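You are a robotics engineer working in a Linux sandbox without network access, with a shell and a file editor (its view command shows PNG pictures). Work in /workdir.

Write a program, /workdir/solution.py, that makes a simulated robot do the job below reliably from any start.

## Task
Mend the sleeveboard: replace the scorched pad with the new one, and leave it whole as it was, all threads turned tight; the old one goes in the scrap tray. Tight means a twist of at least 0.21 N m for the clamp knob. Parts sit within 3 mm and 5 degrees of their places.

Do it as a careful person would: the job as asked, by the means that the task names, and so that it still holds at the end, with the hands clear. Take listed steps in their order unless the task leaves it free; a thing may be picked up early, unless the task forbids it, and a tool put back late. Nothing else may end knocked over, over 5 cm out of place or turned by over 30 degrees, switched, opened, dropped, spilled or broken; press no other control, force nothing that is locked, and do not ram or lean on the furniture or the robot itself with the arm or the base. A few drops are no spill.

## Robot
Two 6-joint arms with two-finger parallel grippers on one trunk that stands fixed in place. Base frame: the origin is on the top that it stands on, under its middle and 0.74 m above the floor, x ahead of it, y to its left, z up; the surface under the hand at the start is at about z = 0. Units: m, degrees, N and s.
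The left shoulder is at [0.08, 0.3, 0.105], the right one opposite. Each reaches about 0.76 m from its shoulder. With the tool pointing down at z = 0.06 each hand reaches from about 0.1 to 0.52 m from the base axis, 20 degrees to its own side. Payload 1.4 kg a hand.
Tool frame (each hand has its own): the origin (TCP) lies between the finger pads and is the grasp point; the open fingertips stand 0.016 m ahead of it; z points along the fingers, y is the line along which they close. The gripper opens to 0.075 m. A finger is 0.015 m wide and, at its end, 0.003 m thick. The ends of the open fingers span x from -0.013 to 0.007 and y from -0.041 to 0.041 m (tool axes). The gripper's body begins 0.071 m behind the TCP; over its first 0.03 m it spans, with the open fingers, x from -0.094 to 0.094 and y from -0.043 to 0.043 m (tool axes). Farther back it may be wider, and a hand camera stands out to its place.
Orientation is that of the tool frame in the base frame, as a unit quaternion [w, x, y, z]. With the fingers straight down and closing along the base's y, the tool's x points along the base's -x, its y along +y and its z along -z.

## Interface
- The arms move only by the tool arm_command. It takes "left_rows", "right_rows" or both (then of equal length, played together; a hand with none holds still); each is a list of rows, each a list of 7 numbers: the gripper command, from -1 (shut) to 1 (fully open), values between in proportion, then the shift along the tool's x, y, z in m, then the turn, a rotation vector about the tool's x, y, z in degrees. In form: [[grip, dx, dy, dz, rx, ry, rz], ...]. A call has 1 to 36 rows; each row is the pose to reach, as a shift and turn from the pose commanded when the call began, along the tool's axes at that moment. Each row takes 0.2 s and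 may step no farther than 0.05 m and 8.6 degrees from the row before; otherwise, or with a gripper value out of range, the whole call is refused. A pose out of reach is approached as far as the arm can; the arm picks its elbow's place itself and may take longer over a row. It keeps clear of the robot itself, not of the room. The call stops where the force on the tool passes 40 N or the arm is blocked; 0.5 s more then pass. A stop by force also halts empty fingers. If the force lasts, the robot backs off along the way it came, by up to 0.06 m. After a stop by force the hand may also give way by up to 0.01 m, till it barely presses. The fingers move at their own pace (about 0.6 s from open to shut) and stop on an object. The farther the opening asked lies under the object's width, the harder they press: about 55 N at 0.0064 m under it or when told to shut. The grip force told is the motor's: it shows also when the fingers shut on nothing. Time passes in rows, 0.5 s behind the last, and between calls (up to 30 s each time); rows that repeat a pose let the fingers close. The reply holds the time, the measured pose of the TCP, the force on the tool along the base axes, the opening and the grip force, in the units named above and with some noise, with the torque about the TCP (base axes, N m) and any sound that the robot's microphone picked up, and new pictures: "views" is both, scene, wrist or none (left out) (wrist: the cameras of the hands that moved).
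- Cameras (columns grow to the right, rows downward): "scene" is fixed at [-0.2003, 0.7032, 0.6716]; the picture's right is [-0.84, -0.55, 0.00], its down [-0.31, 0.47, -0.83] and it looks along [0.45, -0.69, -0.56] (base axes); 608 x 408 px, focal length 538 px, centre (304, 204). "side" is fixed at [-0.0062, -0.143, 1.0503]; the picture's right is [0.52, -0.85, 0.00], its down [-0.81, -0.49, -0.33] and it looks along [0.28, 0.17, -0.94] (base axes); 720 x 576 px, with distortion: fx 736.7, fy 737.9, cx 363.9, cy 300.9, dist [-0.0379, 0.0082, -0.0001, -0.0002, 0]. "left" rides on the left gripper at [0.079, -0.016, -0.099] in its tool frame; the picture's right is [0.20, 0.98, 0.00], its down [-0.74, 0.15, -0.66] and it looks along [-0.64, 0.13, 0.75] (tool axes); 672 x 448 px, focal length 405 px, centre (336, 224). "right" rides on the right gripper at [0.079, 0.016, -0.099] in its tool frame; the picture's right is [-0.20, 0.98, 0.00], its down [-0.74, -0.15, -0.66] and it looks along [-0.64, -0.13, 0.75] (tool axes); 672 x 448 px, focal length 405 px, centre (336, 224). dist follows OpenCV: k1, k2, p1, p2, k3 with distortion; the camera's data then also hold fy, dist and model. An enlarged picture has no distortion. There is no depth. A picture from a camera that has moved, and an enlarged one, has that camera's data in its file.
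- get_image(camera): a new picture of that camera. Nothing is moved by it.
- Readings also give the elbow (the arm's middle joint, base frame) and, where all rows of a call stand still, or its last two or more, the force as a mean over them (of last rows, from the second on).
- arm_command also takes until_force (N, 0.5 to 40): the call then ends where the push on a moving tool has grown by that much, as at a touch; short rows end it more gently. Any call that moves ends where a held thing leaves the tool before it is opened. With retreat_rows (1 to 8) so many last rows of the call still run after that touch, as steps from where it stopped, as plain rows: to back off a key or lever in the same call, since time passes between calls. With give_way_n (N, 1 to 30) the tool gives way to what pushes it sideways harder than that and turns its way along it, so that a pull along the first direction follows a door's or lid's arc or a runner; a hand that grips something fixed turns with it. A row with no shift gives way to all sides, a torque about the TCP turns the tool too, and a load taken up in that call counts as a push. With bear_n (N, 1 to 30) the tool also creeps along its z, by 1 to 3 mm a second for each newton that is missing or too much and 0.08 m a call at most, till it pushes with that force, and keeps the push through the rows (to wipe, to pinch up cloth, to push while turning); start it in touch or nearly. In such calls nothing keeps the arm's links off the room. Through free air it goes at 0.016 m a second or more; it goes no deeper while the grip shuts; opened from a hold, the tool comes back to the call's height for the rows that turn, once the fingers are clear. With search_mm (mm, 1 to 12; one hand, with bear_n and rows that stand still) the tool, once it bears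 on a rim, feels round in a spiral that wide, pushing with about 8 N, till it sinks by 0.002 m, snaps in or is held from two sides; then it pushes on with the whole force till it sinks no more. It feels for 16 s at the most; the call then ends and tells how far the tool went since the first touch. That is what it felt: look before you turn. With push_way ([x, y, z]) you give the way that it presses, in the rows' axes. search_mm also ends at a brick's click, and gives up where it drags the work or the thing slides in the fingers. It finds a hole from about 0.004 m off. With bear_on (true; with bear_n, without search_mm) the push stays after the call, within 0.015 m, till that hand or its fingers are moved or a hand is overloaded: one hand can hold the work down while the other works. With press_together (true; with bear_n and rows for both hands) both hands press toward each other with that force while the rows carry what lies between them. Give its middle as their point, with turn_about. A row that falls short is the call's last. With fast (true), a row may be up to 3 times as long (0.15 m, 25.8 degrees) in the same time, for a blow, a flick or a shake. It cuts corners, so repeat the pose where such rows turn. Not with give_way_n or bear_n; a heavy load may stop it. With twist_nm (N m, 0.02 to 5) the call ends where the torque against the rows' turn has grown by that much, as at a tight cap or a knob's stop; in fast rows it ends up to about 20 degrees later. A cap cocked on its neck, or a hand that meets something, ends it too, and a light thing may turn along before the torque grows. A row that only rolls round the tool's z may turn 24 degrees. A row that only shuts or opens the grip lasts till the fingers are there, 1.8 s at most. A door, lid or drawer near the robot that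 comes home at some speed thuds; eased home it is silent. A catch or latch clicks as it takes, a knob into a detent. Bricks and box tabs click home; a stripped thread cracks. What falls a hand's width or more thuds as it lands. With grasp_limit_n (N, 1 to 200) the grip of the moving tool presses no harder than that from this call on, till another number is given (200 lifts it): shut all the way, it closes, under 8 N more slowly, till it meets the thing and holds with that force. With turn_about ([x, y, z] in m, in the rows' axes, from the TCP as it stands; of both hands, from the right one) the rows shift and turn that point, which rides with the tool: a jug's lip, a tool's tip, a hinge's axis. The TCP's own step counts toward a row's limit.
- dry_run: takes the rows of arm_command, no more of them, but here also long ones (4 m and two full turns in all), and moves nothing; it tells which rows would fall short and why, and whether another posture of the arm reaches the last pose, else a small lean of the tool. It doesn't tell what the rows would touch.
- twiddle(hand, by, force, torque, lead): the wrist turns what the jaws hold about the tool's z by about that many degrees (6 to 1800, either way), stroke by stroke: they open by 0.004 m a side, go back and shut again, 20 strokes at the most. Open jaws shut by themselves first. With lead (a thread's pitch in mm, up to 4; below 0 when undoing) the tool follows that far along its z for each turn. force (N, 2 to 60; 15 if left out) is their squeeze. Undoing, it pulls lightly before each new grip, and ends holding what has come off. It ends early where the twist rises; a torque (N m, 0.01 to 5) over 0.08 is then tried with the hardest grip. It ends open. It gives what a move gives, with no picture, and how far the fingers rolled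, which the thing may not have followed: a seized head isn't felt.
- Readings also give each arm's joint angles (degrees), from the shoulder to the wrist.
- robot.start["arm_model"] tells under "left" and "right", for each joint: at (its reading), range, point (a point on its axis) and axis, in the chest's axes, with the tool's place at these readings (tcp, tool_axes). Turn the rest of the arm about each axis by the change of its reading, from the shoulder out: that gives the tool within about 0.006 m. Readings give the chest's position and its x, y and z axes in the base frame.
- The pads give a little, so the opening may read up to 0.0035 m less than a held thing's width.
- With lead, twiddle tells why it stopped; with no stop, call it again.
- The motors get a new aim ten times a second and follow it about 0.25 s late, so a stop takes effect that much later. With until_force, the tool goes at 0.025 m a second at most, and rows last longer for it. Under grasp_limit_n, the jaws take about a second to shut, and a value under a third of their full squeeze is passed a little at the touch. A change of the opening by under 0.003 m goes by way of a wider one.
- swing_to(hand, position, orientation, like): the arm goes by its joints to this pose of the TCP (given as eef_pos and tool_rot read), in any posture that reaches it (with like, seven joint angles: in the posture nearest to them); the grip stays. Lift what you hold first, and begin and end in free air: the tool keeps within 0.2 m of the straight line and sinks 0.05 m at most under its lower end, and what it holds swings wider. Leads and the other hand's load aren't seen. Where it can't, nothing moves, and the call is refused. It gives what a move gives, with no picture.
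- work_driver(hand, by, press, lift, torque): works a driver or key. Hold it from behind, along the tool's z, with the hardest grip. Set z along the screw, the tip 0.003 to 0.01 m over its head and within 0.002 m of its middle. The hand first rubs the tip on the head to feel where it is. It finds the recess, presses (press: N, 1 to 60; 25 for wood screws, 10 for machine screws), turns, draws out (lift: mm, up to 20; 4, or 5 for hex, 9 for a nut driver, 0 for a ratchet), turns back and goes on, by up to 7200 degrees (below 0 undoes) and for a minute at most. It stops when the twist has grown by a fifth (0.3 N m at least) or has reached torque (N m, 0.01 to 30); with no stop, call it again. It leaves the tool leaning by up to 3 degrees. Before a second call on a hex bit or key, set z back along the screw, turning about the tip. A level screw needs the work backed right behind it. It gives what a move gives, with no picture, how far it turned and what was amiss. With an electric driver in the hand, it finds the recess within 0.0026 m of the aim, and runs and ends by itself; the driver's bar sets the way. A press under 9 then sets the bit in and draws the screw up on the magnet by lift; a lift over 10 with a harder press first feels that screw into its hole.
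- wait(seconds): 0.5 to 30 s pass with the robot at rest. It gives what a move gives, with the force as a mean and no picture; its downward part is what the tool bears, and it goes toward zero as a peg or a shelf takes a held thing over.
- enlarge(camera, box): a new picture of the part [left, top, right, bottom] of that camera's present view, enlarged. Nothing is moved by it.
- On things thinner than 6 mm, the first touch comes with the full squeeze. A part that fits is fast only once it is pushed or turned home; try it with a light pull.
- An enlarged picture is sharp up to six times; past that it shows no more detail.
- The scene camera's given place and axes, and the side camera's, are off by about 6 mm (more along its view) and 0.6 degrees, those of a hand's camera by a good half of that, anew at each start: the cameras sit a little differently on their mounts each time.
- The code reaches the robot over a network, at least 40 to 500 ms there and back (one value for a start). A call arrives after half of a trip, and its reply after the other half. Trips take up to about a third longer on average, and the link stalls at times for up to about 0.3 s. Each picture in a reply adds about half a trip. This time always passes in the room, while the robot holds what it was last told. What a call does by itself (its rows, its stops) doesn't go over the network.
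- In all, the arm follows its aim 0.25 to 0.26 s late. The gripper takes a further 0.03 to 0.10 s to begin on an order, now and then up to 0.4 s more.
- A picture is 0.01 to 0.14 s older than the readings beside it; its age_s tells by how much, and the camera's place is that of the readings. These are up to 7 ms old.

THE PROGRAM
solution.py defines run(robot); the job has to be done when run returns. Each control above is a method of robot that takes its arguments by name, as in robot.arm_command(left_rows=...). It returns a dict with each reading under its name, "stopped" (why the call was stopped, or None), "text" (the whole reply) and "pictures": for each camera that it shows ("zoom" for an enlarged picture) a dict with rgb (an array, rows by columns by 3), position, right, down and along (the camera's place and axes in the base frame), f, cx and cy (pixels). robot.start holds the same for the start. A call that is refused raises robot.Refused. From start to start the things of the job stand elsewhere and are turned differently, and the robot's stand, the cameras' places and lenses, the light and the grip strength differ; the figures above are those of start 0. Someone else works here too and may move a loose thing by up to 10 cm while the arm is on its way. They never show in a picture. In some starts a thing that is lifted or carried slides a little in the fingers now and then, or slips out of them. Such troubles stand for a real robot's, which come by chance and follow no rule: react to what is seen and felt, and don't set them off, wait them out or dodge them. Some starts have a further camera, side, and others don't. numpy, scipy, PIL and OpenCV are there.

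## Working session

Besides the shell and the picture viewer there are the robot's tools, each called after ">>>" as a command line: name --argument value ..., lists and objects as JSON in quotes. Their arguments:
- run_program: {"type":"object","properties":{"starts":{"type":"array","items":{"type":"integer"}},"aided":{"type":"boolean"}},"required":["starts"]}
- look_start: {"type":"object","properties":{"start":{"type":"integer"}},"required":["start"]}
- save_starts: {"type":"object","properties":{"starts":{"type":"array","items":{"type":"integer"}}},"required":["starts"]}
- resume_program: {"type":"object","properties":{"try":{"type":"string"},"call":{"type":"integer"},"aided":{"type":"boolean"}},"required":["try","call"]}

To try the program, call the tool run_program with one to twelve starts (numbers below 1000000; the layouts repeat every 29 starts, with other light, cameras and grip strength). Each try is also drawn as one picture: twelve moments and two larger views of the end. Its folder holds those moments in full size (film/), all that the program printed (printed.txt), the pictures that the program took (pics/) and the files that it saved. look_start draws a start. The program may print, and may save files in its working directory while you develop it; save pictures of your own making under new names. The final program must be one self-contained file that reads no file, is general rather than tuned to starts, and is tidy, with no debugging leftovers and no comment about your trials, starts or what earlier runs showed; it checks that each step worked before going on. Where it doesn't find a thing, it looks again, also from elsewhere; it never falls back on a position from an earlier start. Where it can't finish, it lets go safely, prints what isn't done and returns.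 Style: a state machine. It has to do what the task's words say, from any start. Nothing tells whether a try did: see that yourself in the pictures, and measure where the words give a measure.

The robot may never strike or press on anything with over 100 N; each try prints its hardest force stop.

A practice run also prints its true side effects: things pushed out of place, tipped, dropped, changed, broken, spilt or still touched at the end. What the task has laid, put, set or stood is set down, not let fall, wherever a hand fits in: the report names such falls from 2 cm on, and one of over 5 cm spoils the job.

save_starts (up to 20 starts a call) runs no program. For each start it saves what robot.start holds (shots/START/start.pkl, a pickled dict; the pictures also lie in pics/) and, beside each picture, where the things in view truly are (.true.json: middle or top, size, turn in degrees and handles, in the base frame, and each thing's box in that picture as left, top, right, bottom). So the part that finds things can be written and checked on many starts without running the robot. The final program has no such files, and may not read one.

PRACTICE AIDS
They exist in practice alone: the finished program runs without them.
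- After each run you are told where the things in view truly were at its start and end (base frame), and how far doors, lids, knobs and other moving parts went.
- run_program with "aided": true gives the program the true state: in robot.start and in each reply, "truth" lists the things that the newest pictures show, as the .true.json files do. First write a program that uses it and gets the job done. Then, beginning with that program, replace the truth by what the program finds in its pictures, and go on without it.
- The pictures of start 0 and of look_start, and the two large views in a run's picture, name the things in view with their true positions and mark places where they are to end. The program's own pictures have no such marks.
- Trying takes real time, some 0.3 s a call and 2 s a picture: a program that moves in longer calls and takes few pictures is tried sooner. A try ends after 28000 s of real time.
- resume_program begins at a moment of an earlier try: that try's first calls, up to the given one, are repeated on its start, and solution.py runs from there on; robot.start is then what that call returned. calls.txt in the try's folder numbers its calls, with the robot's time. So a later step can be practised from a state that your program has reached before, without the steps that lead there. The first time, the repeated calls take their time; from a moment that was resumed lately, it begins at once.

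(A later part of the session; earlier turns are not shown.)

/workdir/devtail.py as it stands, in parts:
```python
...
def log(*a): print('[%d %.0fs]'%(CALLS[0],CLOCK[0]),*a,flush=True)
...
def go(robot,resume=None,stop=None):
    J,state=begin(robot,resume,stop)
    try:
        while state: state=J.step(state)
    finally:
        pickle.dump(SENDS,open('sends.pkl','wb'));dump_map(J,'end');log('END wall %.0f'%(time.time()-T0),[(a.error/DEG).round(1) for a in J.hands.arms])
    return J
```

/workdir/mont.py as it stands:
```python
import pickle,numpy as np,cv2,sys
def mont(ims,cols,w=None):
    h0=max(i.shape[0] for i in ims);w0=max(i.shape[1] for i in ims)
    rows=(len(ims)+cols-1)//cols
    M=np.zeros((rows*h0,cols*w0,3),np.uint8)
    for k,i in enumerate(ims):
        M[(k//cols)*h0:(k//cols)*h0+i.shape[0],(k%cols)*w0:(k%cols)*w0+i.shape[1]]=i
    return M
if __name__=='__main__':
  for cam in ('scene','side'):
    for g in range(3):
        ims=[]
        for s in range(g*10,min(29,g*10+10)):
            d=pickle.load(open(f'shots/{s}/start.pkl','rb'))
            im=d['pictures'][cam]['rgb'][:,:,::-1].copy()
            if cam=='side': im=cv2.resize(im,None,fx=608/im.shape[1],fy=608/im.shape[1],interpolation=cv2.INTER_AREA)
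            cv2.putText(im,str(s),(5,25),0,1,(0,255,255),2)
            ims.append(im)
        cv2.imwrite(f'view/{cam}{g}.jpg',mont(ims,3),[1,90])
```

>>> run_program --starts '[200,201,202,203,204,205,206,207,208,209,210,211]'

```text
start 200: the program ran to its end; ended at 1908 s after 772 calls; force stops 0; side effects: none; picture: runs/023_start200/film.png
truly, at the start (base frame, m): sleeveboard frame middle [0.242, -0.067, 0.06], turned -70.0 degrees; new pad middle [0.278, 0.215, 0.008], turned 13.0 degrees; clamp plate middle [0.276, -0.161, 0.107], turned -70.0 degrees; clamp knob middle [0.266, -0.133, 0.122], turned -70.0 degrees; clamp knob middle [0.287, -0.189, 0.122], turned -70.0 degrees; scorched pad middle [0.243, -0.07, 0.093], turned -70.0 degrees; scrap tray top [0.434, -0.105, 0.004], turned -93.0 degrees; insulating board middle [0.414, -0.484, 0.014], turned -90.0 degrees; scrap tray middle [0.434, -0.105, 0.013], turned -93.0 degrees; mica sheet middle [0.336, -0.493, 0.014], turned -90.0 degrees; plate rest middle [0.373, -0.511, 0.006], turned -90.0 degrees; heating element middle [0.492, -0.493, 0.045], turned -90.0 degrees; pressure plate middle [0.258, -0.484, 0.021], turned -90.0 degrees; sleeveboard leaflet middle [0.632, 0.044, 0.133], turned -91.0 degrees
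truly, at the end (base frame, m): sleeveboard frame middle [0.241, -0.068, 0.06], turned -69.0 degrees; new pad middle [0.242, -0.069, 0.093], turned -70.0 degrees; clamp plate middle [0.276, -0.161, 0.107], turned -69.0 degrees; clamp knob middle [0.266, -0.133, 0.122], turned -13.0 degrees; clamp knob middle [0.287, -0.189, 0.122], turned 16.0 degrees; scorched pad middle [0.435, -0.106, 0.012], turned -94.0 degrees; scrap tray top [0.434, -0.105, 0.004], turned -93.0 degrees; pressure plate middle [0.258, -0.484, 0.021], turned -90.0 degrees; mica sheet middle [0.336, -0.493, 0.014], turned -90.0 degrees; plate rest middle [0.373, -0.511, 0.006], turned -90.0 degrees; insulating board middle [0.414, -0.484, 0.014], turned -90.0 degrees; heating element middle [0.492, -0.493, 0.045], turned -90.0 degrees; brass thumb nut middle [0.4, -0.66, 0.017], turned -90.0 degrees; ceramic sleeve middle [0.456, -0.66, 0.03], turned -90.0 degrees; ceramic sleeve middle [0.456, -0.705, 0.03], turned -90.0 degrees; soleplate middle [0.283, -0.755, 0.04], turned -90.0 degrees
Trouble: the new pad is not seen where it was.
The sleeveboard is mended.

start 201: the program ran to its end; ended at 2038 s after 848 calls; force stops 0; side effects: none; picture: runs/023_start201/film.png
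truly, at the start (base frame, m): sleeveboard frame middle [0.193, -0.073, 0.06], turned -101.0 degrees; new pad middle [0.479, 0.181, 0.008], turned 90.0 degrees; clamp plate middle [0.174, -0.171, 0.107], turned -101.0 degrees; clamp knob middle [0.18, -0.141, 0.122], turned -101.0 degrees; clamp knob middle [0.168, -0.2, 0.122], turned -101.0 degrees; scorched pad middle [0.193, -0.075, 0.093], turned -101.0 degrees; scrap tray top [0.351, -0.092, 0.004], turned -94.0 degrees; scrap tray middle [0.351, -0.092, 0.013], turned -94.0 degrees; sleeveboard leaflet middle [0.634, -0.124, 0.133], turned -88.0 degrees; insulating board middle [0.414, -0.584, 0.014], turned -90.0 degrees; mica sheet middle [0.336, -0.593, 0.014], turned -90.0 degrees; plate rest middle [0.373, -0.611, 0.006], turned -90.0 degrees; heating element middle [0.492, -0.593, 0.045], turned -90.0 degrees; pressure plate middle [0.258, -0.584, 0.021], turned -90.0 degrees
truly, at the end (base frame, m): sleeveboard frame middle [0.193, -0.073, 0.06], turned -101.0 degrees; new pad middle [0.193, -0.076, 0.093], turned -101.0 degrees; clamp plate middle [0.175, -0.17, 0.107], turned -101.0 degrees; clamp knob middle [0.18, -0.142, 0.122], turned 134.0 degrees; clamp knob middle [0.168, -0.201, 0.122], turned 139.0 degrees; scorched pad middle [0.35, -0.095, 0.012], turned -94.0 degrees; scrap tray top [0.351, -0.092, 0.004], turned -94.0 degrees; pressure plate middle [0.258, -0.584, 0.021], turned -90.0 degrees; mica sheet middle [0.336, -0.593, 0.014], turned -90.0 degrees; plate rest middle [0.373, -0.611, 0.006], turned -90.0 degrees; insulating board middle [0.414, -0.584, 0.014], turned -90.0 degrees; heating element middle [0.492, -0.593, 0.045], turned -90.0 degrees; brass thumb nut middle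 [0.4, -0.76, 0.017], turned -90.0 degrees; ceramic sleeve middle [0.456, -0.76, 0.03], turned -90.0 degrees; scrap tray middle [0.351, -0.092, 0.013], turned -94.0 degrees; ceramic sleeve middle [0.456, -0.805, 0.03], turned -90.0 degrees
Trouble: the frame is not seen where it was.
Trouble: the first knob is not seen where it was.
The sleeveboard is mended.

start 202: the program ran to its end; ended at 2058 s after 902 calls; force stops 0; side effects: none; picture: runs/023_start202/film.png
truly, at the start (base frame, m): sleeveboard frame middle [0.199, 0.058, 0.06], turned -55.0 degrees; new pad middle [0.255, 0.45, 0.008], turned 72.0 degrees; clamp plate middle [0.256, -0.023, 0.107], turned -55.0 degrees; clamp knob middle [0.239, 0.001, 0.122], turned -55.0 degrees; clamp knob middle [0.274, -0.048, 0.122], turned -55.0 degrees; scorched pad middle [0.2, 0.056, 0.093], turned -55.0 degrees; scrap tray top [0.413, 0.062, 0.004], turned -92.0 degrees; insulating board middle [0.414, -0.284, 0.014], turned -90.0 degrees; plate rest middle [0.373, -0.311, 0.006], turned -90.0 degrees; mica sheet middle [0.336, -0.293, 0.014], turned -90.0 degrees; heating element middle [0.492, -0.293, 0.045], turned -90.0 degrees; pressure plate middle [0.258, -0.284, 0.021], turned -90.0 degrees; brass thumb nut middle [0.4, -0.46, 0.017], turned -90.0 degrees; ceramic sleeve middle [0.456, -0.46, 0.03], turned -90.0 degrees; sleeveboard leaflet middle [0.6, 0.276, 0.133], turned -90.0 degrees; ceramic sleeve middle [0.456, -0.505, 0.03], turned -90.0 degrees
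truly, at the end (base frame, m): sleeveboard frame middle [0.198, 0.058, 0.06], turned -55.0 degrees; new pad middle [0.198, 0.056, 0.093], turned -55.0 degrees; clamp plate middle [0.255, -0.023, 0.107], turned -55.0 degrees; clamp knob middle [0.238, 0.001, 0.122], turned 174.0 degrees; clamp knob middle [0.273, -0.048, 0.122], turned 154.0 degrees; scorched pad middle [0.412, 0.061, 0.012], turned 88.0 degrees; scrap tray top [0.413, 0.062, 0.004], turned -92.0 degrees; pressure plate middle [0.258, -0.284, 0.021], turned -90.0 degrees; soleplate middle [0.283, -0.555, 0.04], turned -90.0 degrees; mica sheet middle [0.336, -0.293, 0.014], turned -90.0 degrees; brass thumb nut middle [0.4, -0.46, 0.017], turned -90.0 degrees; plate rest middle [0.373, -0.311, 0.006], turned -90.0 degrees; ceramic sleeve middle [0.456, -0.46, 0.03], turned -90.0 degrees; insulating board middle [0.414, -0.284, 0.014], turned -90.0 degrees; ceramic sleeve middle [0.456, -0.505, 0.03], turned -90.0 degrees; parts board middle [0.428, -0.56, 0.012], turned -90.0 degrees
The sleeveboard is mended.

start 203: the program ran to its end; ended at 1850 s after 716 calls; force stops 0; side effects: none; picture: runs/023_start203/film.png
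truly, at the start (base frame, m): sleeveboard frame middle [0.202, 0.006, 0.06], turned -69.0 degrees; new pad middle [0.355, 0.261, 0.008], turned -92.0 degrees; clamp plate middle [0.238, -0.087, 0.107], turned -69.0 degrees; clamp knob middle [0.227, -0.059, 0.122], turned -69.0 degrees; clamp knob middle [0.249, -0.115, 0.122], turned -69.0 degrees; scorched pad middle [0.203, 0.004, 0.093], turned -69.0 degrees; scrap tray top [0.384, -0.108, 0.004], turned -91.0 degrees; insulating board middle [0.364, -0.434, 0.014], turned -90.0 degrees; heating element middle [0.442, -0.443, 0.045], turned -90.0 degrees; plate rest middle [0.323, -0.461, 0.006], turned -90.0 degrees; mica sheet middle [0.286, -0.443, 0.014], turned -90.0 degrees; scrap tray middle [0.384, -0.108, 0.013], turned -91.0 degrees; pressure plate middle [0.208, -0.434, 0.021], turned -90.0 degrees; sleeveboard leaflet middle [0.569, 0.086, 0.133], turned -89.0 degrees
truly, at the end (base frame, m): sleeveboard frame middle [0.202, 0.006, 0.06], turned -69.0 degrees; new pad middle [0.205, 0.004, 0.093], turned -69.0 degrees; clamp plate middle [0.239, -0.087, 0.107], turned -69.0 degrees; clamp knob middle [0.227, -0.059, 0.122], turned -26.0 degrees; clamp knob middle [0.249, -0.115, 0.122], turned 27.0 degrees; scorched pad middle [0.384, -0.11, 0.012], turned -92.0 degrees; scrap tray top [0.384, -0.108, 0.004], turned -91.0 degrees; pressure plate middle [0.208, -0.434, 0.021], turned -90.0 degrees; mica sheet middle [0.286, -0.443, 0.014], turned -90.0 degrees; plate rest middle [0.323, -0.461, 0.006], turned -90.0 degrees; insulating board middle [0.364, -0.434, 0.014], turned -90.0 degrees; heating element middle [0.442, -0.443, 0.045], turned -90.0 degrees; brass thumb nut middle [0.35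, -0.61, 0.017], turned -90.0 degrees; ceramic sleeve middle [0.406, -0.61, 0.03], turned -90.0 degrees; ceramic sleeve middle [0.406, -0.655, 0.03], turned -90.0 degrees; soleplate middle [0.233, -0.705, 0.04], turned -90.0 degrees
The sleeveboard is mended.

start 204: the program ran to its end; ended at 1313 s after 706 calls; force stops 0; side effects: none; picture: runs/023_start204/film.png
truly, at the start (base frame, m): sleeveboard frame middle [0.232, -0.084, 0.06], turned -98.0 degrees; new pad middle [0.431, 0.243, 0.008], turned -97.0 degrees; clamp plate middle [0.218, -0.183, 0.107], turned -98.0 degrees; clamp knob middle [0.222, -0.153, 0.122], turned -98.0 degrees; clamp knob middle [0.214, -0.213, 0.122], turned -98.0 degrees; scorched pad middle [0.231, -0.086, 0.093], turned -98.0 degrees; scrap tray top [0.392, -0.13, 0.004], turned -83.0 degrees; scrap tray middle [0.392, -0.13, 0.013], turned -83.0 degrees; insulating board middle [0.414, -0.484, 0.014], turned -90.0 degrees; mica sheet middle [0.336, -0.493, 0.014], turned -90.0 degrees; plate rest middle [0.373, -0.511, 0.006], turned -90.0 degrees; heating element middle [0.492, -0.493, 0.045], turned -90.0 degrees; pressure plate middle [0.258, -0.484, 0.021], turned -90.0 degrees; sleeveboard leaflet middle [0.603, 0.032, 0.133], turned -89.0 degrees; brass thumb nut middle [0.4, -0.66, 0.017], turned -90.0 degrees; ceramic sleeve middle [0.456, -0.66, 0.03], turned -90.0 degrees
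truly, at the end (base frame, m): sleeveboard frame middle [0.231, -0.084, 0.06], turned -98.0 degrees; new pad middle [0.414, 0.247, 0.008], turned -87.0 degrees; clamp plate middle [0.12, 0.023, 0.006], turned -85.0 degrees; clamp knob middle [0.104, -0.113, 0.009], turned -9.0 degrees; clamp knob middle [0.286, -0.31, 0.009], turned 174.0 degrees; scorched pad middle [0.392, -0.131, 0.012], turned -83.0 degrees; scrap tray top [0.392, -0.13, 0.004], turned -83.0 degrees; pressure plate middle [0.258, -0.484, 0.021], turned -90.0 degrees; mica sheet middle [0.336, -0.493, 0.014], turned -90.0 degrees; plate rest middle [0.373, -0.511, 0.006], turned -90.0 degrees; insulating board middle [0.414, -0.484, 0.014], turned -90.0 degrees; heating element middle [0.492, -0.493, 0.045], turned -90.0 degrees; brass thumb nut middle [0.4, -0.66, 0.017], turned -90.0 degrees; ceramic sleeve middle [0.456, -0.66, 0.03], turned -90.0 degrees; ceramic sleeve middle [0.456, -0.705, 0.03], turned -90.0 degrees; soleplate middle [0.283, -0.755, 0.04], turned -90.0 degrees
Trouble: the right hand does not get to its place.
Trouble: the right hand does not get to its place.
Trouble: the right hand does not get to its place.
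Trouble: the right hand does not get to its place.
Trouble: the right hand does not get to its place.
Trouble: the right hand does not get to its place.
Trouble: the right hand does not get to its place.
Trouble: the right hand does not get to its place.
Trouble: the right hand does not get to its place.
Trouble: the right hand does not get to its place.
Trouble: the right hand does not get to its place.
Trouble: the right hand does not get to its place.
Trouble: the right hand does not get to its place.
Trouble: the right hand does not get to its place.
Trouble: the right hand does not get to its place.
Trouble: the right hand does not get to its place.
Trouble: the right hand does not get to its place.
Trouble: the right hand does not get to its place.
Trouble: the right hand does not get to its place.
Trouble: the right hand does not get to its place.
Trouble: the right hand does not get to its place.
Trouble: the right hand does not get to its place.
Trouble: the right hand does not get to its place.
Trouble: the right hand does not get to its place.
Trouble: the right hand does not get to its place.
Trouble: the right hand does not get to its place.
Trouble: the right hand does not get to its place.
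Trouble: the right hand does not get to its place.
Trouble: the right hand does not get to its place.
Trouble: the right hand does not get to its place.
Trouble: the right hand does not get to its place.
Not done: the new pad is not in its place; the plate is not in its place; the first knob is not in its place; the second knob is not in its place; the first knob is not tightened; the second knob is not tightened.

start 205: the program ran to its end; ended at 1857 s after 771 calls; force stops 0; side effects: none; picture: runs/023_start205/film.png
truly, at the start (base frame, m): sleeveboard frame middle [0.17, 0.008, 0.06], turned -115.0 degrees; new pad middle [0.316, 0.298, 0.008], turned 17.0 degrees; clamp plate middle [0.128, -0.082, 0.107], turned -115.0 degrees; clamp knob middle [0.14, -0.055, 0.122], turned -115.0 degrees; clamp knob middle [0.115, -0.11, 0.122], turned -115.0 degrees; scorched pad middle [0.169, 0.006, 0.093], turned -115.0 degrees; scrap tray top [0.403, 0.009, 0.004], turned -78.0 degrees; insulating board middle [0.414, -0.434, 0.014], turned -90.0 degrees; mica sheet middle [0.336, -0.443, 0.014], turned -90.0 degrees; plate rest middle [0.373, -0.461, 0.006], turned -90.0 degrees; heating element middle [0.492, -0.443, 0.045], turned -90.0 degrees; pressure plate middle [0.258, -0.434, 0.021], turned -90.0 degrees; sleeveboard leaflet middle [0.633, 0.129, 0.133], turned -89.0 degrees; scrap tray middle [0.403, 0.009, 0.013], turned -78.0 degrees; brass thumb nut middle [0.4, -0.61, 0.017], turned -90.0 degrees; ceramic sleeve middle [0.456, -0.61, 0.03], turned -90.0 degrees
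truly, at the end (base frame, m): sleeveboard frame middle [0.17, 0.008, 0.06], turned -115.0 degrees; new pad middle [0.168, 0.007, 0.093], turned -115.0 degrees; clamp plate middle [0.127, -0.082, 0.107], turned -115.0 degrees; clamp knob middle [0.14, -0.055, 0.122], turned -30.0 degrees; clamp knob middle [0.115, -0.109, 0.122], turned -56.0 degrees; scorched pad middle [0.405, 0.01, 0.012], turned -78.0 degrees; scrap tray top [0.403, 0.009, 0.004], turned -78.0 degrees; pressure plate middle [0.258, -0.434, 0.021], turned -90.0 degrees; mica sheet middle [0.336, -0.443, 0.014], turned -90.0 degrees; plate rest middle [0.373, -0.461, 0.006], turned -90.0 degrees; insulating board middle [0.414, -0.434, 0.014], turned -90.0 degrees; brass thumb nut middle [0.4, -0.61, 0.017], turned -90.0 degrees; heating element middle [0.492, -0.443, 0.045], turned -90.0 degrees; ceramic sleeve middle [0.456, -0.61, 0.03], turned -90.0 degrees; soleplate middle [0.283, -0.705, 0.04], turned -90.0 degrees; ceramic sleeve middle [0.456, -0.655, 0.03], turned -90.0 degrees
The sleeveboard is mended.

start 206: the program ran to its end; ended at 2031 s after 738 calls; force stops 0; side effects: none; picture: runs/023_start206/film.png
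truly, at the start (base frame, m): sleeveboard frame middle [0.191, 0.062, 0.06], turned -118.0 degrees; new pad middle [0.384, 0.24, 0.008], turned -96.0 degrees; clamp plate middle [0.143, -0.026, 0.107], turned -118.0 degrees; clamp knob middle [0.158, 0.0, 0.122], turned -118.0 degrees; clamp knob middle [0.129, -0.052, 0.122], turned -118.0 degrees; scorched pad middle [0.189, 0.06, 0.093], turned -118.0 degrees; scrap tray top [0.411, -0.157, 0.004], turned -81.0 degrees; scrap tray middle [0.411, -0.157, 0.013], turned -81.0 degrees; insulating board middle [0.414, -0.484, 0.014], turned -90.0 degrees; mica sheet middle [0.336, -0.493, 0.014], turned -90.0 degrees; plate rest middle [0.373, -0.511, 0.006], turned -90.0 degrees; heating element middle [0.492, -0.493, 0.045], turned -90.0 degrees; pressure plate middle [0.258, -0.484, 0.021], turned -90.0 degrees; sleeveboard leaflet middle [0.63, 0.099, 0.133], turned -89.0 degrees; brass thumb nut middle [0.4, -0.66, 0.017], turned -90.0 degrees
truly, at the end (base frame, m): sleeveboard frame middle [0.191, 0.061, 0.06], turned -118.0 degrees; new pad middle [0.191, 0.058, 0.093], turned -119.0 degrees; clamp plate middle [0.144, -0.026, 0.107], turned -119.0 degrees; clamp knob middle [0.158, 0.0, 0.122], turned -70.0 degrees; clamp knob middle [0.129, -0.053, 0.122], turned 169.0 degrees; scorched pad middle [0.413, -0.157, 0.012], turned -80.0 degrees; scrap tray top [0.411, -0.157, 0.004], turned -81.0 degrees; pressure plate middle [0.258, -0.484, 0.021], turned -90.0 degrees; mica sheet middle [0.336, -0.493, 0.014], turned -90.0 degrees; plate rest middle [0.373, -0.511, 0.006], turned -90.0 degrees; insulating board middle [0.414, -0.484, 0.014], turned -90.0 degrees; heating element middle [0.492,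 -0.493, 0.045], turned -90.0 degrees; brass thumb nut middle [0.4, -0.66, 0.017], turned -90.0 degrees; ceramic sleeve middle [0.456, -0.66, 0.03], turned -90.0 degrees; scrap tray middle [0.411, -0.157, 0.013], turned -81.0 degrees; ceramic sleeve middle [0.456, -0.705, 0.03], turned -90.0 degrees
The sleeveboard is mended.

start 207: the program ran to its end; ended at 1301 s after 629 calls; force stops 3, the hardest at 40 N; side effects: none; picture: runs/023_start207/film.png
truly, at the start (base frame, m): sleeveboard frame middle [0.213, -0.074, 0.06], turned -65.0 degrees; new pad middle [0.438, 0.291, 0.008], turned -80.0 degrees; clamp plate middle [0.254, -0.165, 0.107], turned -65.0 degrees; clamp knob middle [0.242, -0.138, 0.122], turned -65.0 degrees; clamp knob middle [0.267, -0.193, 0.122], turned -65.0 degrees; scorched pad middle [0.214, -0.077, 0.093], turned -65.0 degrees; scrap tray top [0.42, -0.203, 0.004], turned -82.0 degrees; scrap tray middle [0.42, -0.203, 0.013], turned -82.0 degrees; insulating board middle [0.414, -0.484, 0.014], turned -90.0 degrees; mica sheet middle [0.336, -0.493, 0.014], turned -90.0 degrees; plate rest middle [0.373, -0.511, 0.006], turned -90.0 degrees; heating element middle [0.492, -0.493, 0.045], turned -90.0 degrees; pressure plate middle [0.258, -0.484, 0.021], turned -90.0 degrees; sleeveboard leaflet middle [0.616, 0.083, 0.133], turned -89.0 degrees; brass thumb nut middle [0.4, -0.66, 0.017], turned -90.0 degrees; ceramic sleeve middle [0.456, -0.66, 0.03], turned -90.0 degrees
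truly, at the end (base frame, m): sleeveboard frame middle [0.213, -0.076, 0.06], turned -65.0 degrees; new pad middle [0.429, 0.341, 0.008], turned -80.0 degrees; clamp plate middle [0.081, -0.136, 0.006], turned -172.0 degrees; clamp knob middle [0.294, -0.299, 0.009], turned -77.0 degrees; clamp knob middle [0.293, 0.041, 0.009], turned -101.0 degrees; scorched pad middle [0.42, -0.202, 0.012], turned 98.0 degrees; scrap tray top [0.42, -0.203, 0.004], turned -82.0 degrees; pressure plate middle [0.258, -0.484, 0.021], turned -90.0 degrees; mica sheet middle [0.336, -0.493, 0.014], turned -90.0 degrees; plate rest middle [0.373, -0.511, 0.006], turned -90.0 degrees; insulating board middle [0.414, -0.484, 0.014], turned -90.0 degrees; heating element middle [0.492, -0.493, 0.045], turned -90.0 degrees; brass thumb nut middle [0.4, -0.66, 0.017], turned -90.0 degrees; scrap tray middle [0.42, -0.203, 0.013], turned -82.0 degrees; ceramic sleeve middle [0.456, -0.66, 0.03], turned -90.0 degrees; ceramic sleeve middle [0.456, -0.705, 0.03], turned -90.0 degrees
e is now the measured one.
Trouble: the right hand could not be lifted: stopped in row 4 (right hand): the arm was blocked (hand on something outside); the commanded pose is now the measured one.
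Trouble: the right hand could not be lifted: stopped in row 4 (right hand): the arm was blocked (hand on something outside); the commanded pose is now the measured one.
Trouble: the right arm was stopped: stopped in row 4 (right hand): the arm was blocked (hand on something outside); the commanded pose is now the measured one.
Trouble: the right hand could not be lifted: stopped in row 4 (right hand): the arm was blocked (hand on something outside); the commanded pose is now the measured one.
Trouble: the right hand could not be lifted: stopped in row 3 (right hand): the arm was blocked (hand on something outside); the commanded pose is now the measured one.
Trouble: the right hand could not be lifted: stopped in row 6 (right hand): the arm was blocked (hand on something outside); the commanded pose is now the measured one.
Trouble: the right hand could not be lifted: stopped in row 4 (right hand): the arm was blocked (hand on something outside); the commanded pose is now the measured one.
Trouble: the right arm was stopped: stopped in row 4 (right hand): the force on the tool passed its limit at 40 N (the readings are from after the stop); the commanded pose is now the measured one.
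Trouble: the right hand could not be lifted: stopped in row 1 (right hand): the arm was blocked (hand on something outside); the commanded pose is now the measured one.
Trouble: the right arm was stopped: stopped in row 4 (right hand): the arm was blocked (hand on something outside); the commanded pose is now the measured one.
Trouble: the right hand could not be lifted: stopped in row 3 (right hand): the arm was blocked (hand on something outside); the commanded pose is now the measured one.
Trouble: the right hand could not be lifted: stopped in row 2 (right hand): the arm was blocked (hand on something outside); the commanded pose is now the measured one.
Trouble: the right hand could not be lifted: stopped in row 3 (right hand): the arm was blocked (hand on something outside); the commanded pose is now the measured one.
Trouble: the right hand does not get to its place.
Not done: the new pad is not in its place; the plate is not in its place; the first knob is not in its place; the second knob is not in its place; the first knob is not tightened; the second knob is not tightened.

start 208: the program ran to its end; ended at 1814 s after 790 calls; force stops 0; side effects: none; picture: runs/023_start208/film.png
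truly, at the start (base frame, m): sleeveboard frame middle [0.204, -0.076, 0.06], turned -94.0 degrees; new pad middle [0.365, 0.352, 0.008], turned 8.0 degrees; clamp plate middle [0.197, -0.176, 0.107], turned -94.0 degrees; clamp knob middle [0.199, -0.146, 0.122], turned -94.0 degrees; clamp knob middle [0.194, -0.206, 0.122], turned -94.0 degrees; scorched pad middle [0.204, -0.079, 0.093], turned -94.0 degrees; scrap tray top [0.439, -0.121, 0.004], turned -80.0 degrees; scrap tray middle [0.439, -0.121, 0.013], turned -80.0 degrees; insulating board middle [0.414, -0.484, 0.014], turned -90.0 degrees; mica sheet middle [0.336, -0.493, 0.014], turned -90.0 degrees; plate rest middle [0.373, -0.511, 0.006], turned -90.0 degrees; heating element middle [0.492, -0.493, 0.045], turned -90.0 degrees; pressure plate middle [0.258, -0.484, 0.021], turned -90.0 degrees; sleeveboard leaflet middle [0.643, 0.065, 0.133], turned -91.0 degrees
truly, at the end (base frame, m): sleeveboard frame middle [0.204, -0.077, 0.06], turned -95.0 degrees; new pad middle [0.205, -0.08, 0.093], turned -95.0 degrees; clamp plate middle [0.196, -0.176, 0.107], turned -95.0 degrees; clamp knob middle [0.198, -0.146, 0.122], turned 3.0 degrees; clamp knob middle [0.193, -0.206, 0.122], turned 143.0 degrees; scorched pad middle [0.438, -0.123, 0.012], turned -80.0 degrees; scrap tray top [0.439, -0.122, 0.004], turned -80.0 degrees; pressure plate middle [0.258, -0.484, 0.021], turned -90.0 degrees; mica sheet middle [0.336, -0.493, 0.014], turned -90.0 degrees; plate rest middle [0.373, -0.511, 0.006], turned -90.0 degrees; insulating board middle [0.414, -0.484, 0.014], turned -90.0 degrees; heating element middle [0.492, -0.493, 0.045], turned -90.0 degrees; brass thumb nut middle [0.4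, -0.66, 0.017], turned -90.0 degrees; ceramic sleeve middle [0.456, -0.66, 0.03], turned -90.0 degrees; ceramic sleeve middle [0.456, -0.705, 0.03], turned -90.0 degrees; soleplate middle [0.283, -0.755, 0.04], turned -90.0 degrees
The sleeveboard is mended.

start 209: the program ran to its end; ended at 2196 s after 781 calls; force stops 0; side effects: none; picture: runs/023_start209/film.png
truly, at the start (base frame, m): sleeveboard frame middle [0.203, -0.053, 0.06], turned -51.0 degrees; new pad middle [0.438, 0.118, 0.008], turned -95.0 degrees; clamp plate middle [0.266, -0.131, 0.107], turned -51.0 degrees; clamp knob middle [0.247, -0.107, 0.122], turned -51.0 degrees; clamp knob middle [0.285, -0.154, 0.122], turned -51.0 degrees; scorched pad middle [0.205, -0.055, 0.093], turned -51.0 degrees; scrap tray top [0.429, -0.251, 0.004], turned -93.0 degrees; scrap tray middle [0.429, -0.251, 0.013], turned -93.0 degrees; sleeveboard leaflet middle [0.623, -0.11, 0.133], turned -89.0 degrees; insulating board middle [0.414, -0.584, 0.014], turned -90.0 degrees; mica sheet middle [0.336, -0.593, 0.014], turned -90.0 degrees; plate rest middle [0.373, -0.611, 0.006], turned -90.0 degrees; heating element middle [0.492, -0.593, 0.045], turned -90.0 degrees; pressure plate middle [0.258, -0.584, 0.021], turned -90.0 degrees
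truly, at the end (base frame, m): sleeveboard frame middle [0.203, -0.053, 0.06], turned -51.0 degrees; new pad middle [0.204, -0.057, 0.093], turned -50.0 degrees; clamp plate middle [0.266, -0.132, 0.107], turned -50.0 degrees; clamp knob middle [0.247, -0.108, 0.122], turned -132.0 degrees; clamp knob middle [0.285, -0.154, 0.122], turned -118.0 degrees; scorched pad middle [0.43, -0.251, 0.012], turned -93.0 degrees; scrap tray top [0.429, -0.251, 0.004], turned -93.0 degrees; pressure plate middle [0.258, -0.584, 0.021], turned -90.0 degrees; mica sheet middle [0.336, -0.593, 0.014], turned -90.0 degrees; plate rest middle [0.373, -0.611, 0.006], turned -90.0 degrees; insulating board middle [0.414, -0.584, 0.014], turned -90.0 degrees; scrap tray middle [0.429, -0.251, 0.013], turned -93.0 degrees; heating element middle [0.492, -0.593, 0.045], turned -90.0 degrees
The sleeveboard is mended.

start 210: the program ran to its end; ended at 1616 s after 721 calls; force stops 0; side effects: none; picture: runs/023_start210/film.png
truly, at the start (base frame, m): sleeveboard frame middle [0.21, -0.039, 0.06], turned -63.0 degrees; new pad middle [0.42, 0.182, 0.008], turned -108.0 degrees; clamp plate middle [0.256, -0.128, 0.107], turned -63.0 degrees; clamp knob middle [0.242, -0.102, 0.122], turned -63.0 degrees; clamp knob middle [0.27, -0.155, 0.122], turned -63.0 degrees; scorched pad middle [0.211, -0.042, 0.093], turned -63.0 degrees; scrap tray top [0.402, -0.266, 0.004], turned -92.0 degrees; scrap tray middle [0.402, -0.266, 0.013], turned -92.0 degrees; sleeveboard leaflet middle [0.624, -0.111, 0.133], turned -86.0 degrees; insulating board middle [0.414, -0.584, 0.014], turned -90.0 degrees; mica sheet middle [0.336, -0.593, 0.014], turned -90.0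 degrees; plate rest middle [0.373, -0.611, 0.006], turned -90.0 degrees; heating element middle [0.492, -0.593, 0.045], turned -90.0 degrees; pressure plate middle [0.258, -0.584, 0.021], turned -90.0 degrees
truly, at the end (base frame, m): sleeveboard frame middle [0.21, -0.039, 0.06], turned -63.0 degrees; new pad middle [0.211, -0.042, 0.093], turned -63.0 degrees; clamp plate middle [0.256, -0.129, 0.107], turned -63.0 degrees; clamp knob middle [0.242, -0.102, 0.122], turned -11.0 degrees; clamp knob middle [0.27, -0.155, 0.122], turned -36.0 degrees; scorched pad middle [0.403, -0.268, 0.012], turned -92.0 degrees; scrap tray top [0.402, -0.266, 0.004], turned -92.0 degrees; pressure plate middle [0.258, -0.584, 0.021], turned -90.0 degrees; mica sheet middle [0.336, -0.593, 0.014], turned -90.0 degrees; plate rest middle [0.373, -0.611, 0.006], turned -90.0 degrees; insulating board middle [0.414, -0.584, 0.014], turned -90.0 degrees; scrap tray middle [0.402, -0.266, 0.013], turned -92.0 degrees; heating element middle [0.492, -0.593, 0.045], turned -90.0 degrees; ceramic sleeve middle [0.456, -0.76, 0.03], turned -90.0 degrees; ceramic sleeve middle [0.456, -0.805, 0.03], turned -90.0 degrees
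The sleeveboard is mended.

start 211: the program ran to its end; ended at 1484 s after 831 calls; force stops 0; side effects: none; picture: runs/023_start211/film.png
truly, at the start (base frame, m): sleeveboard frame middle [0.234, 0.188, 0.06], turned -101.0 degrees; new pad middle [0.121, 0.507, 0.008], turned -147.0 degrees; clamp plate middle [0.215, 0.09, 0.107], turned -101.0 degrees; clamp knob middle [0.22, 0.119, 0.122], turned -101.0 degrees; clamp knob middle [0.209, 0.06, 0.122], turned -101.0 degrees; scorched pad middle [0.233, 0.186, 0.093], turned -101.0 degrees; scrap tray top [0.383, 0.22, 0.004], turned -90.0 degrees; ceramic sleeve middle [0.406, -0.31, 0.03], turned -90.0 degrees; ceramic sleeve middle [0.406, -0.355, 0.03], turned -90.0 degrees; brass thumb nut middle [0.35, -0.31, 0.017], turned -90.0 degrees; scrap tray middle [0.383, 0.22, 0.013], turned -90.0 degrees; parts board middle [0.378, -0.41, 0.012], turned -90.0 degrees; heating element middle [0.442, -0.143, 0.045], turned -90.0 degrees; insulating board middle [0.364, -0.134, 0.014], turned -90.0 degrees; plate rest middle [0.323, -0.161, 0.006], turned -90.0 degrees; mica sheet middle [0.286, -0.143, 0.014], turned -90.0 degrees
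truly, at the end (base frame, m): sleeveboard frame middle [0.234, 0.188, 0.06], turned -101.0 degrees; new pad middle [0.121, 0.507, 0.008], turned -147.0 degrees; clamp plate middle [0.287, 0.492, 0.006], turned 39.0 degrees; clamp knob middle [0.103, 0.13, 0.009], turned -135.0 degrees; clamp knob middle [0.131, -0.01, 0.009], turned -92.0 degrees; scorched pad middle [0.384, 0.218, 0.012], turned 90.0 degrees; scrap tray top [0.383, 0.22, 0.004], turned -90.0 degrees; soleplate middle [0.233, -0.405, 0.04], turned -90.0 degrees; parts board middle [0.378, -0.41, 0.012], turned -90.0 degrees; brass thumb nut middle [0.35, -0.31, 0.017], turned -90.0 degrees; ceramic sleeve middle [0.406, -0.355, 0.03], turned -90.0 degrees; ceramic sleeve middle [0.406, -0.31, 0.03], turned -90.0 degrees; steel cover middle [0.223, -0.686, 0.019], turned -90.0 degrees; iron body middle [0.328, -0.686, 0.006], turned -90.0 degrees; mica sheet middle [0.286, -0.143, 0.014], turned -90.0 degrees; plate rest middle [0.323, -0.161, 0.006], turned -90.0 degrees
Trouble: the fingers meet something beside the new pad.
Trouble: the fingers meet something beside the new pad.
Trouble: the fingers meet something beside the new pad.
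Trouble: the fingers meet something beside the new pad.
Trouble: the fingers meet something beside the new pad.
Trouble: the fingers meet something beside the new pad.
Trouble: the fingers meet something beside the new pad.
Trouble: the fingers meet something beside the new pad.
Trouble: the fingers meet something beside the new pad.
Trouble: the fingers meet something beside the new pad.
Trouble: the fingers meet something beside the new pad.
Trouble: the fingers meet something beside the new pad.
Trouble: the fingers meet something beside the new pad.
Trouble: the fingers meet something beside the new pad.
Trouble: the fingers meet something beside the new pad.
Trouble: the fingers meet something beside the new pad.
Trouble: the fingers meet something beside the new pad.
Trouble: the fingers meet something beside the new pad.
Trouble: the fingers meet something beside the new pad.
Trouble: the fingers meet something beside the new pad.
Trouble: the fingers meet something beside the new pad.
Trouble: the fingers meet something beside the new pad.
Trouble: the fingers meet something beside the new pad.
Trouble: the fingers meet something beside the new pad.
Trouble: the fingers meet something beside the new pad.
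Trouble: the fingers meet something beside the new pad.
Trouble: the fingers meet something beside the new pad.
Trouble: the fingers meet something beside the new pad.
Trouble: the fingers meet something beside the new pad.
Trouble: the fingers meet something beside the new pad.
Trouble: the left hand does not get to its place.
Not done: the new pad is not in its place; the plate is not in its place; the first knob is not in its place; the second knob is not in its place; the first knob is not tightened; the second knob is not tightened.
```

```bash
cd /workdir; head -8 runs/023_start207/printed.txt | cut -c1-200; ls runs/023_start207; python3 - <<'E'
import cv2
for s in (204,207,211):
    im=cv2.imread('/workdir/runs/023_start%d/film.png'%s);print(im.shape)
E
```

```text
Trouble: the right hand does not get to its place.
Trouble: the right hand does not get to its place.
Trouble: the right hand does not get to its place.
Trouble: the right hand does not get to its place.
Trouble: the right hand does not get to its place.
Trouble: the right arm was stopped: stopped in row 3 (right hand): the force on the tool passed its limit at 40 N (the readings are from after the stop); the commanded pose is now the measured one.
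Trouble: the right hand does not get to its place.
Trouble: the right arm was stopped: stopped in row 3 (right hand): the force on the tool passed its limit at 40 N (the readings are from after the stop); the commanded pose is now the measured one.
calls.txt
film
film.png
pics
printed.txt
solution.py
(1000, 1280, 3)
(1000, 1280, 3)
(1000, 1280, 3)
```

View /workdir/runs/023_start207/film.png

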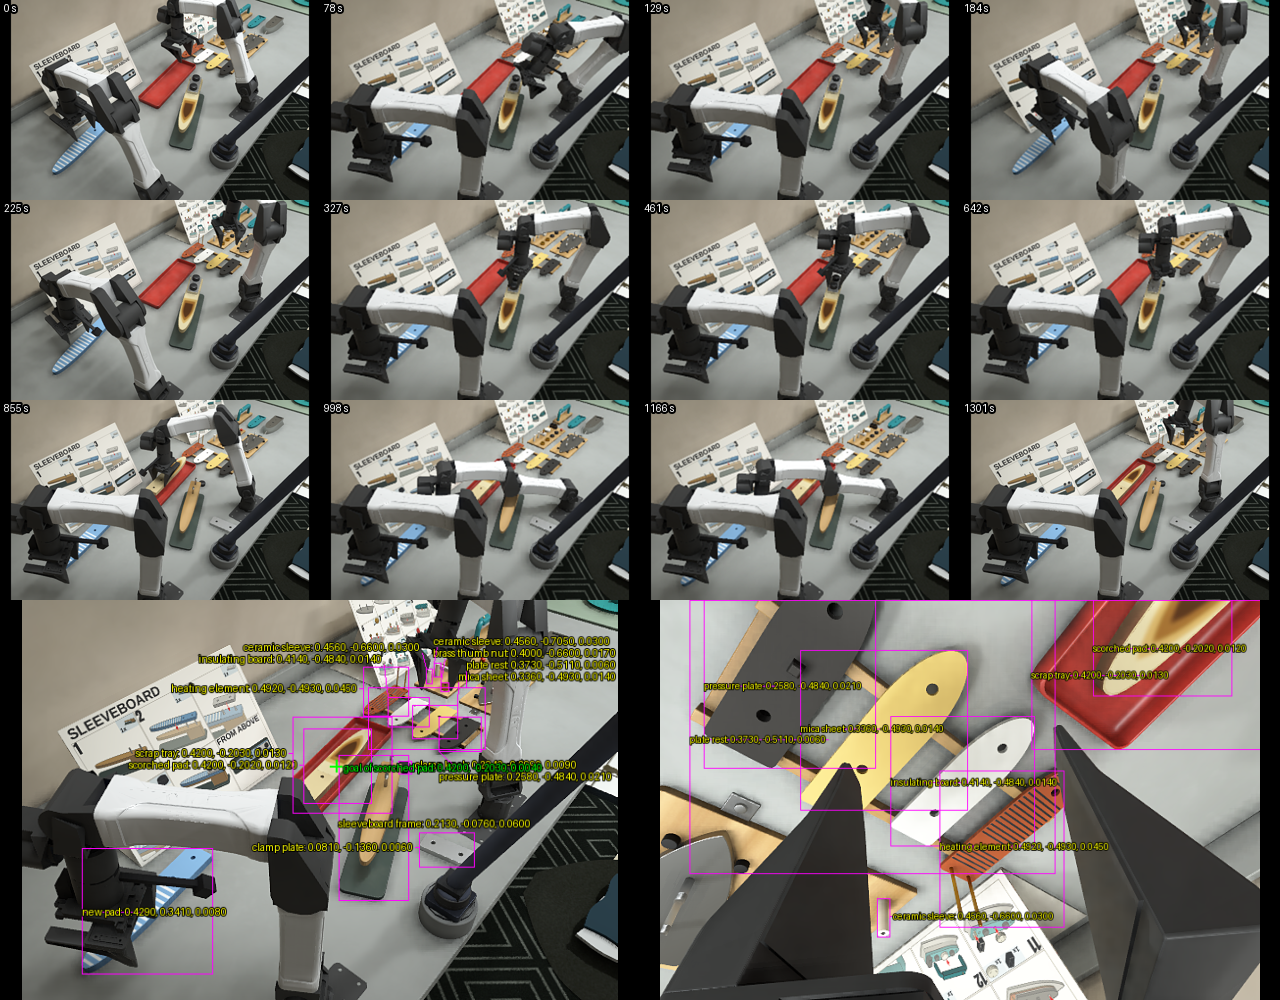

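```bash
cd /workdir && ls runs/023_start207/film runs/023_start204/film | tr '\n' ' '; python3 - <<'E'
import cv2,glob
from mont import mont
ims=[]
for s in (207,204,211):
    fs=sorted(glob.glob('/workdir/runs/023_start%d/film/*'%s))
    for f in (fs[9],fs[10]):
        im=cv2.imread(f);cv2.putText(im,'%d %s'%(s,f.split('/')[-1]),(4,36),0,.5,(0,255,255),1);ims.append(im)
cv2.imwrite('/workdir/view/a.jpg',mont(ims,2),[1,90])
E
```

```text
runs/023_start204/film: 00_0s.png 01_64s.png 02_123s.png 03_178s.png 04_229s.png 05_328s.png 06_459s.png 07_631s.png 08_845s.png 09_990s.png 10_1157s.png 11_1313s.png  runs/023_start207/film: 00_0s.png 01_78s.png 02_129s.png 03_184s.png 04_225s.png 05_327s.png 06_461s.png 07_642s.png 08_855s.png 09_998s.png 10_1166s.png 11_1301s.png 
```

View /workdir/view/a.jpg

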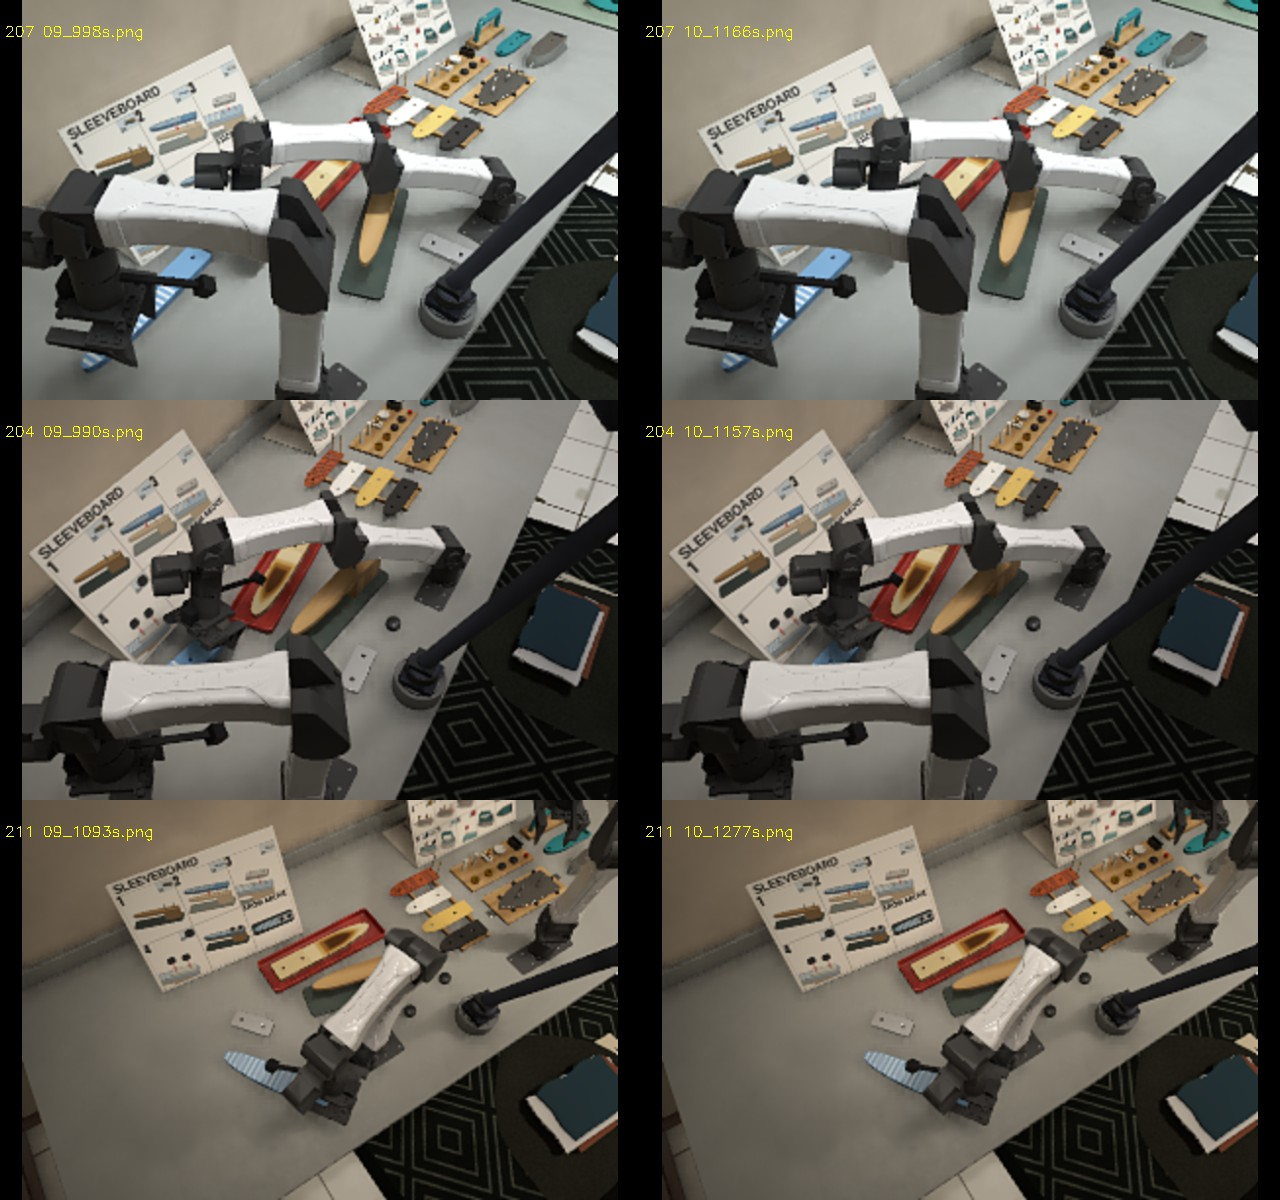

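```bash
cd /workdir && cat > solution.py <<'E'
import sys; sys.path.insert(0,'/workdir')
import devtail,lib
lib.MISHAPS=3
def run(robot):
    try: devtail.go(robot,stop=lambda nm:nm.startswith('give_up') or nm.startswith('fit_knob'))
    except Exception:
        import traceback;devtail.log(traceback.format_exc()[-700:])
    print('\n'*3000)
E
```

```text
(no output)
```

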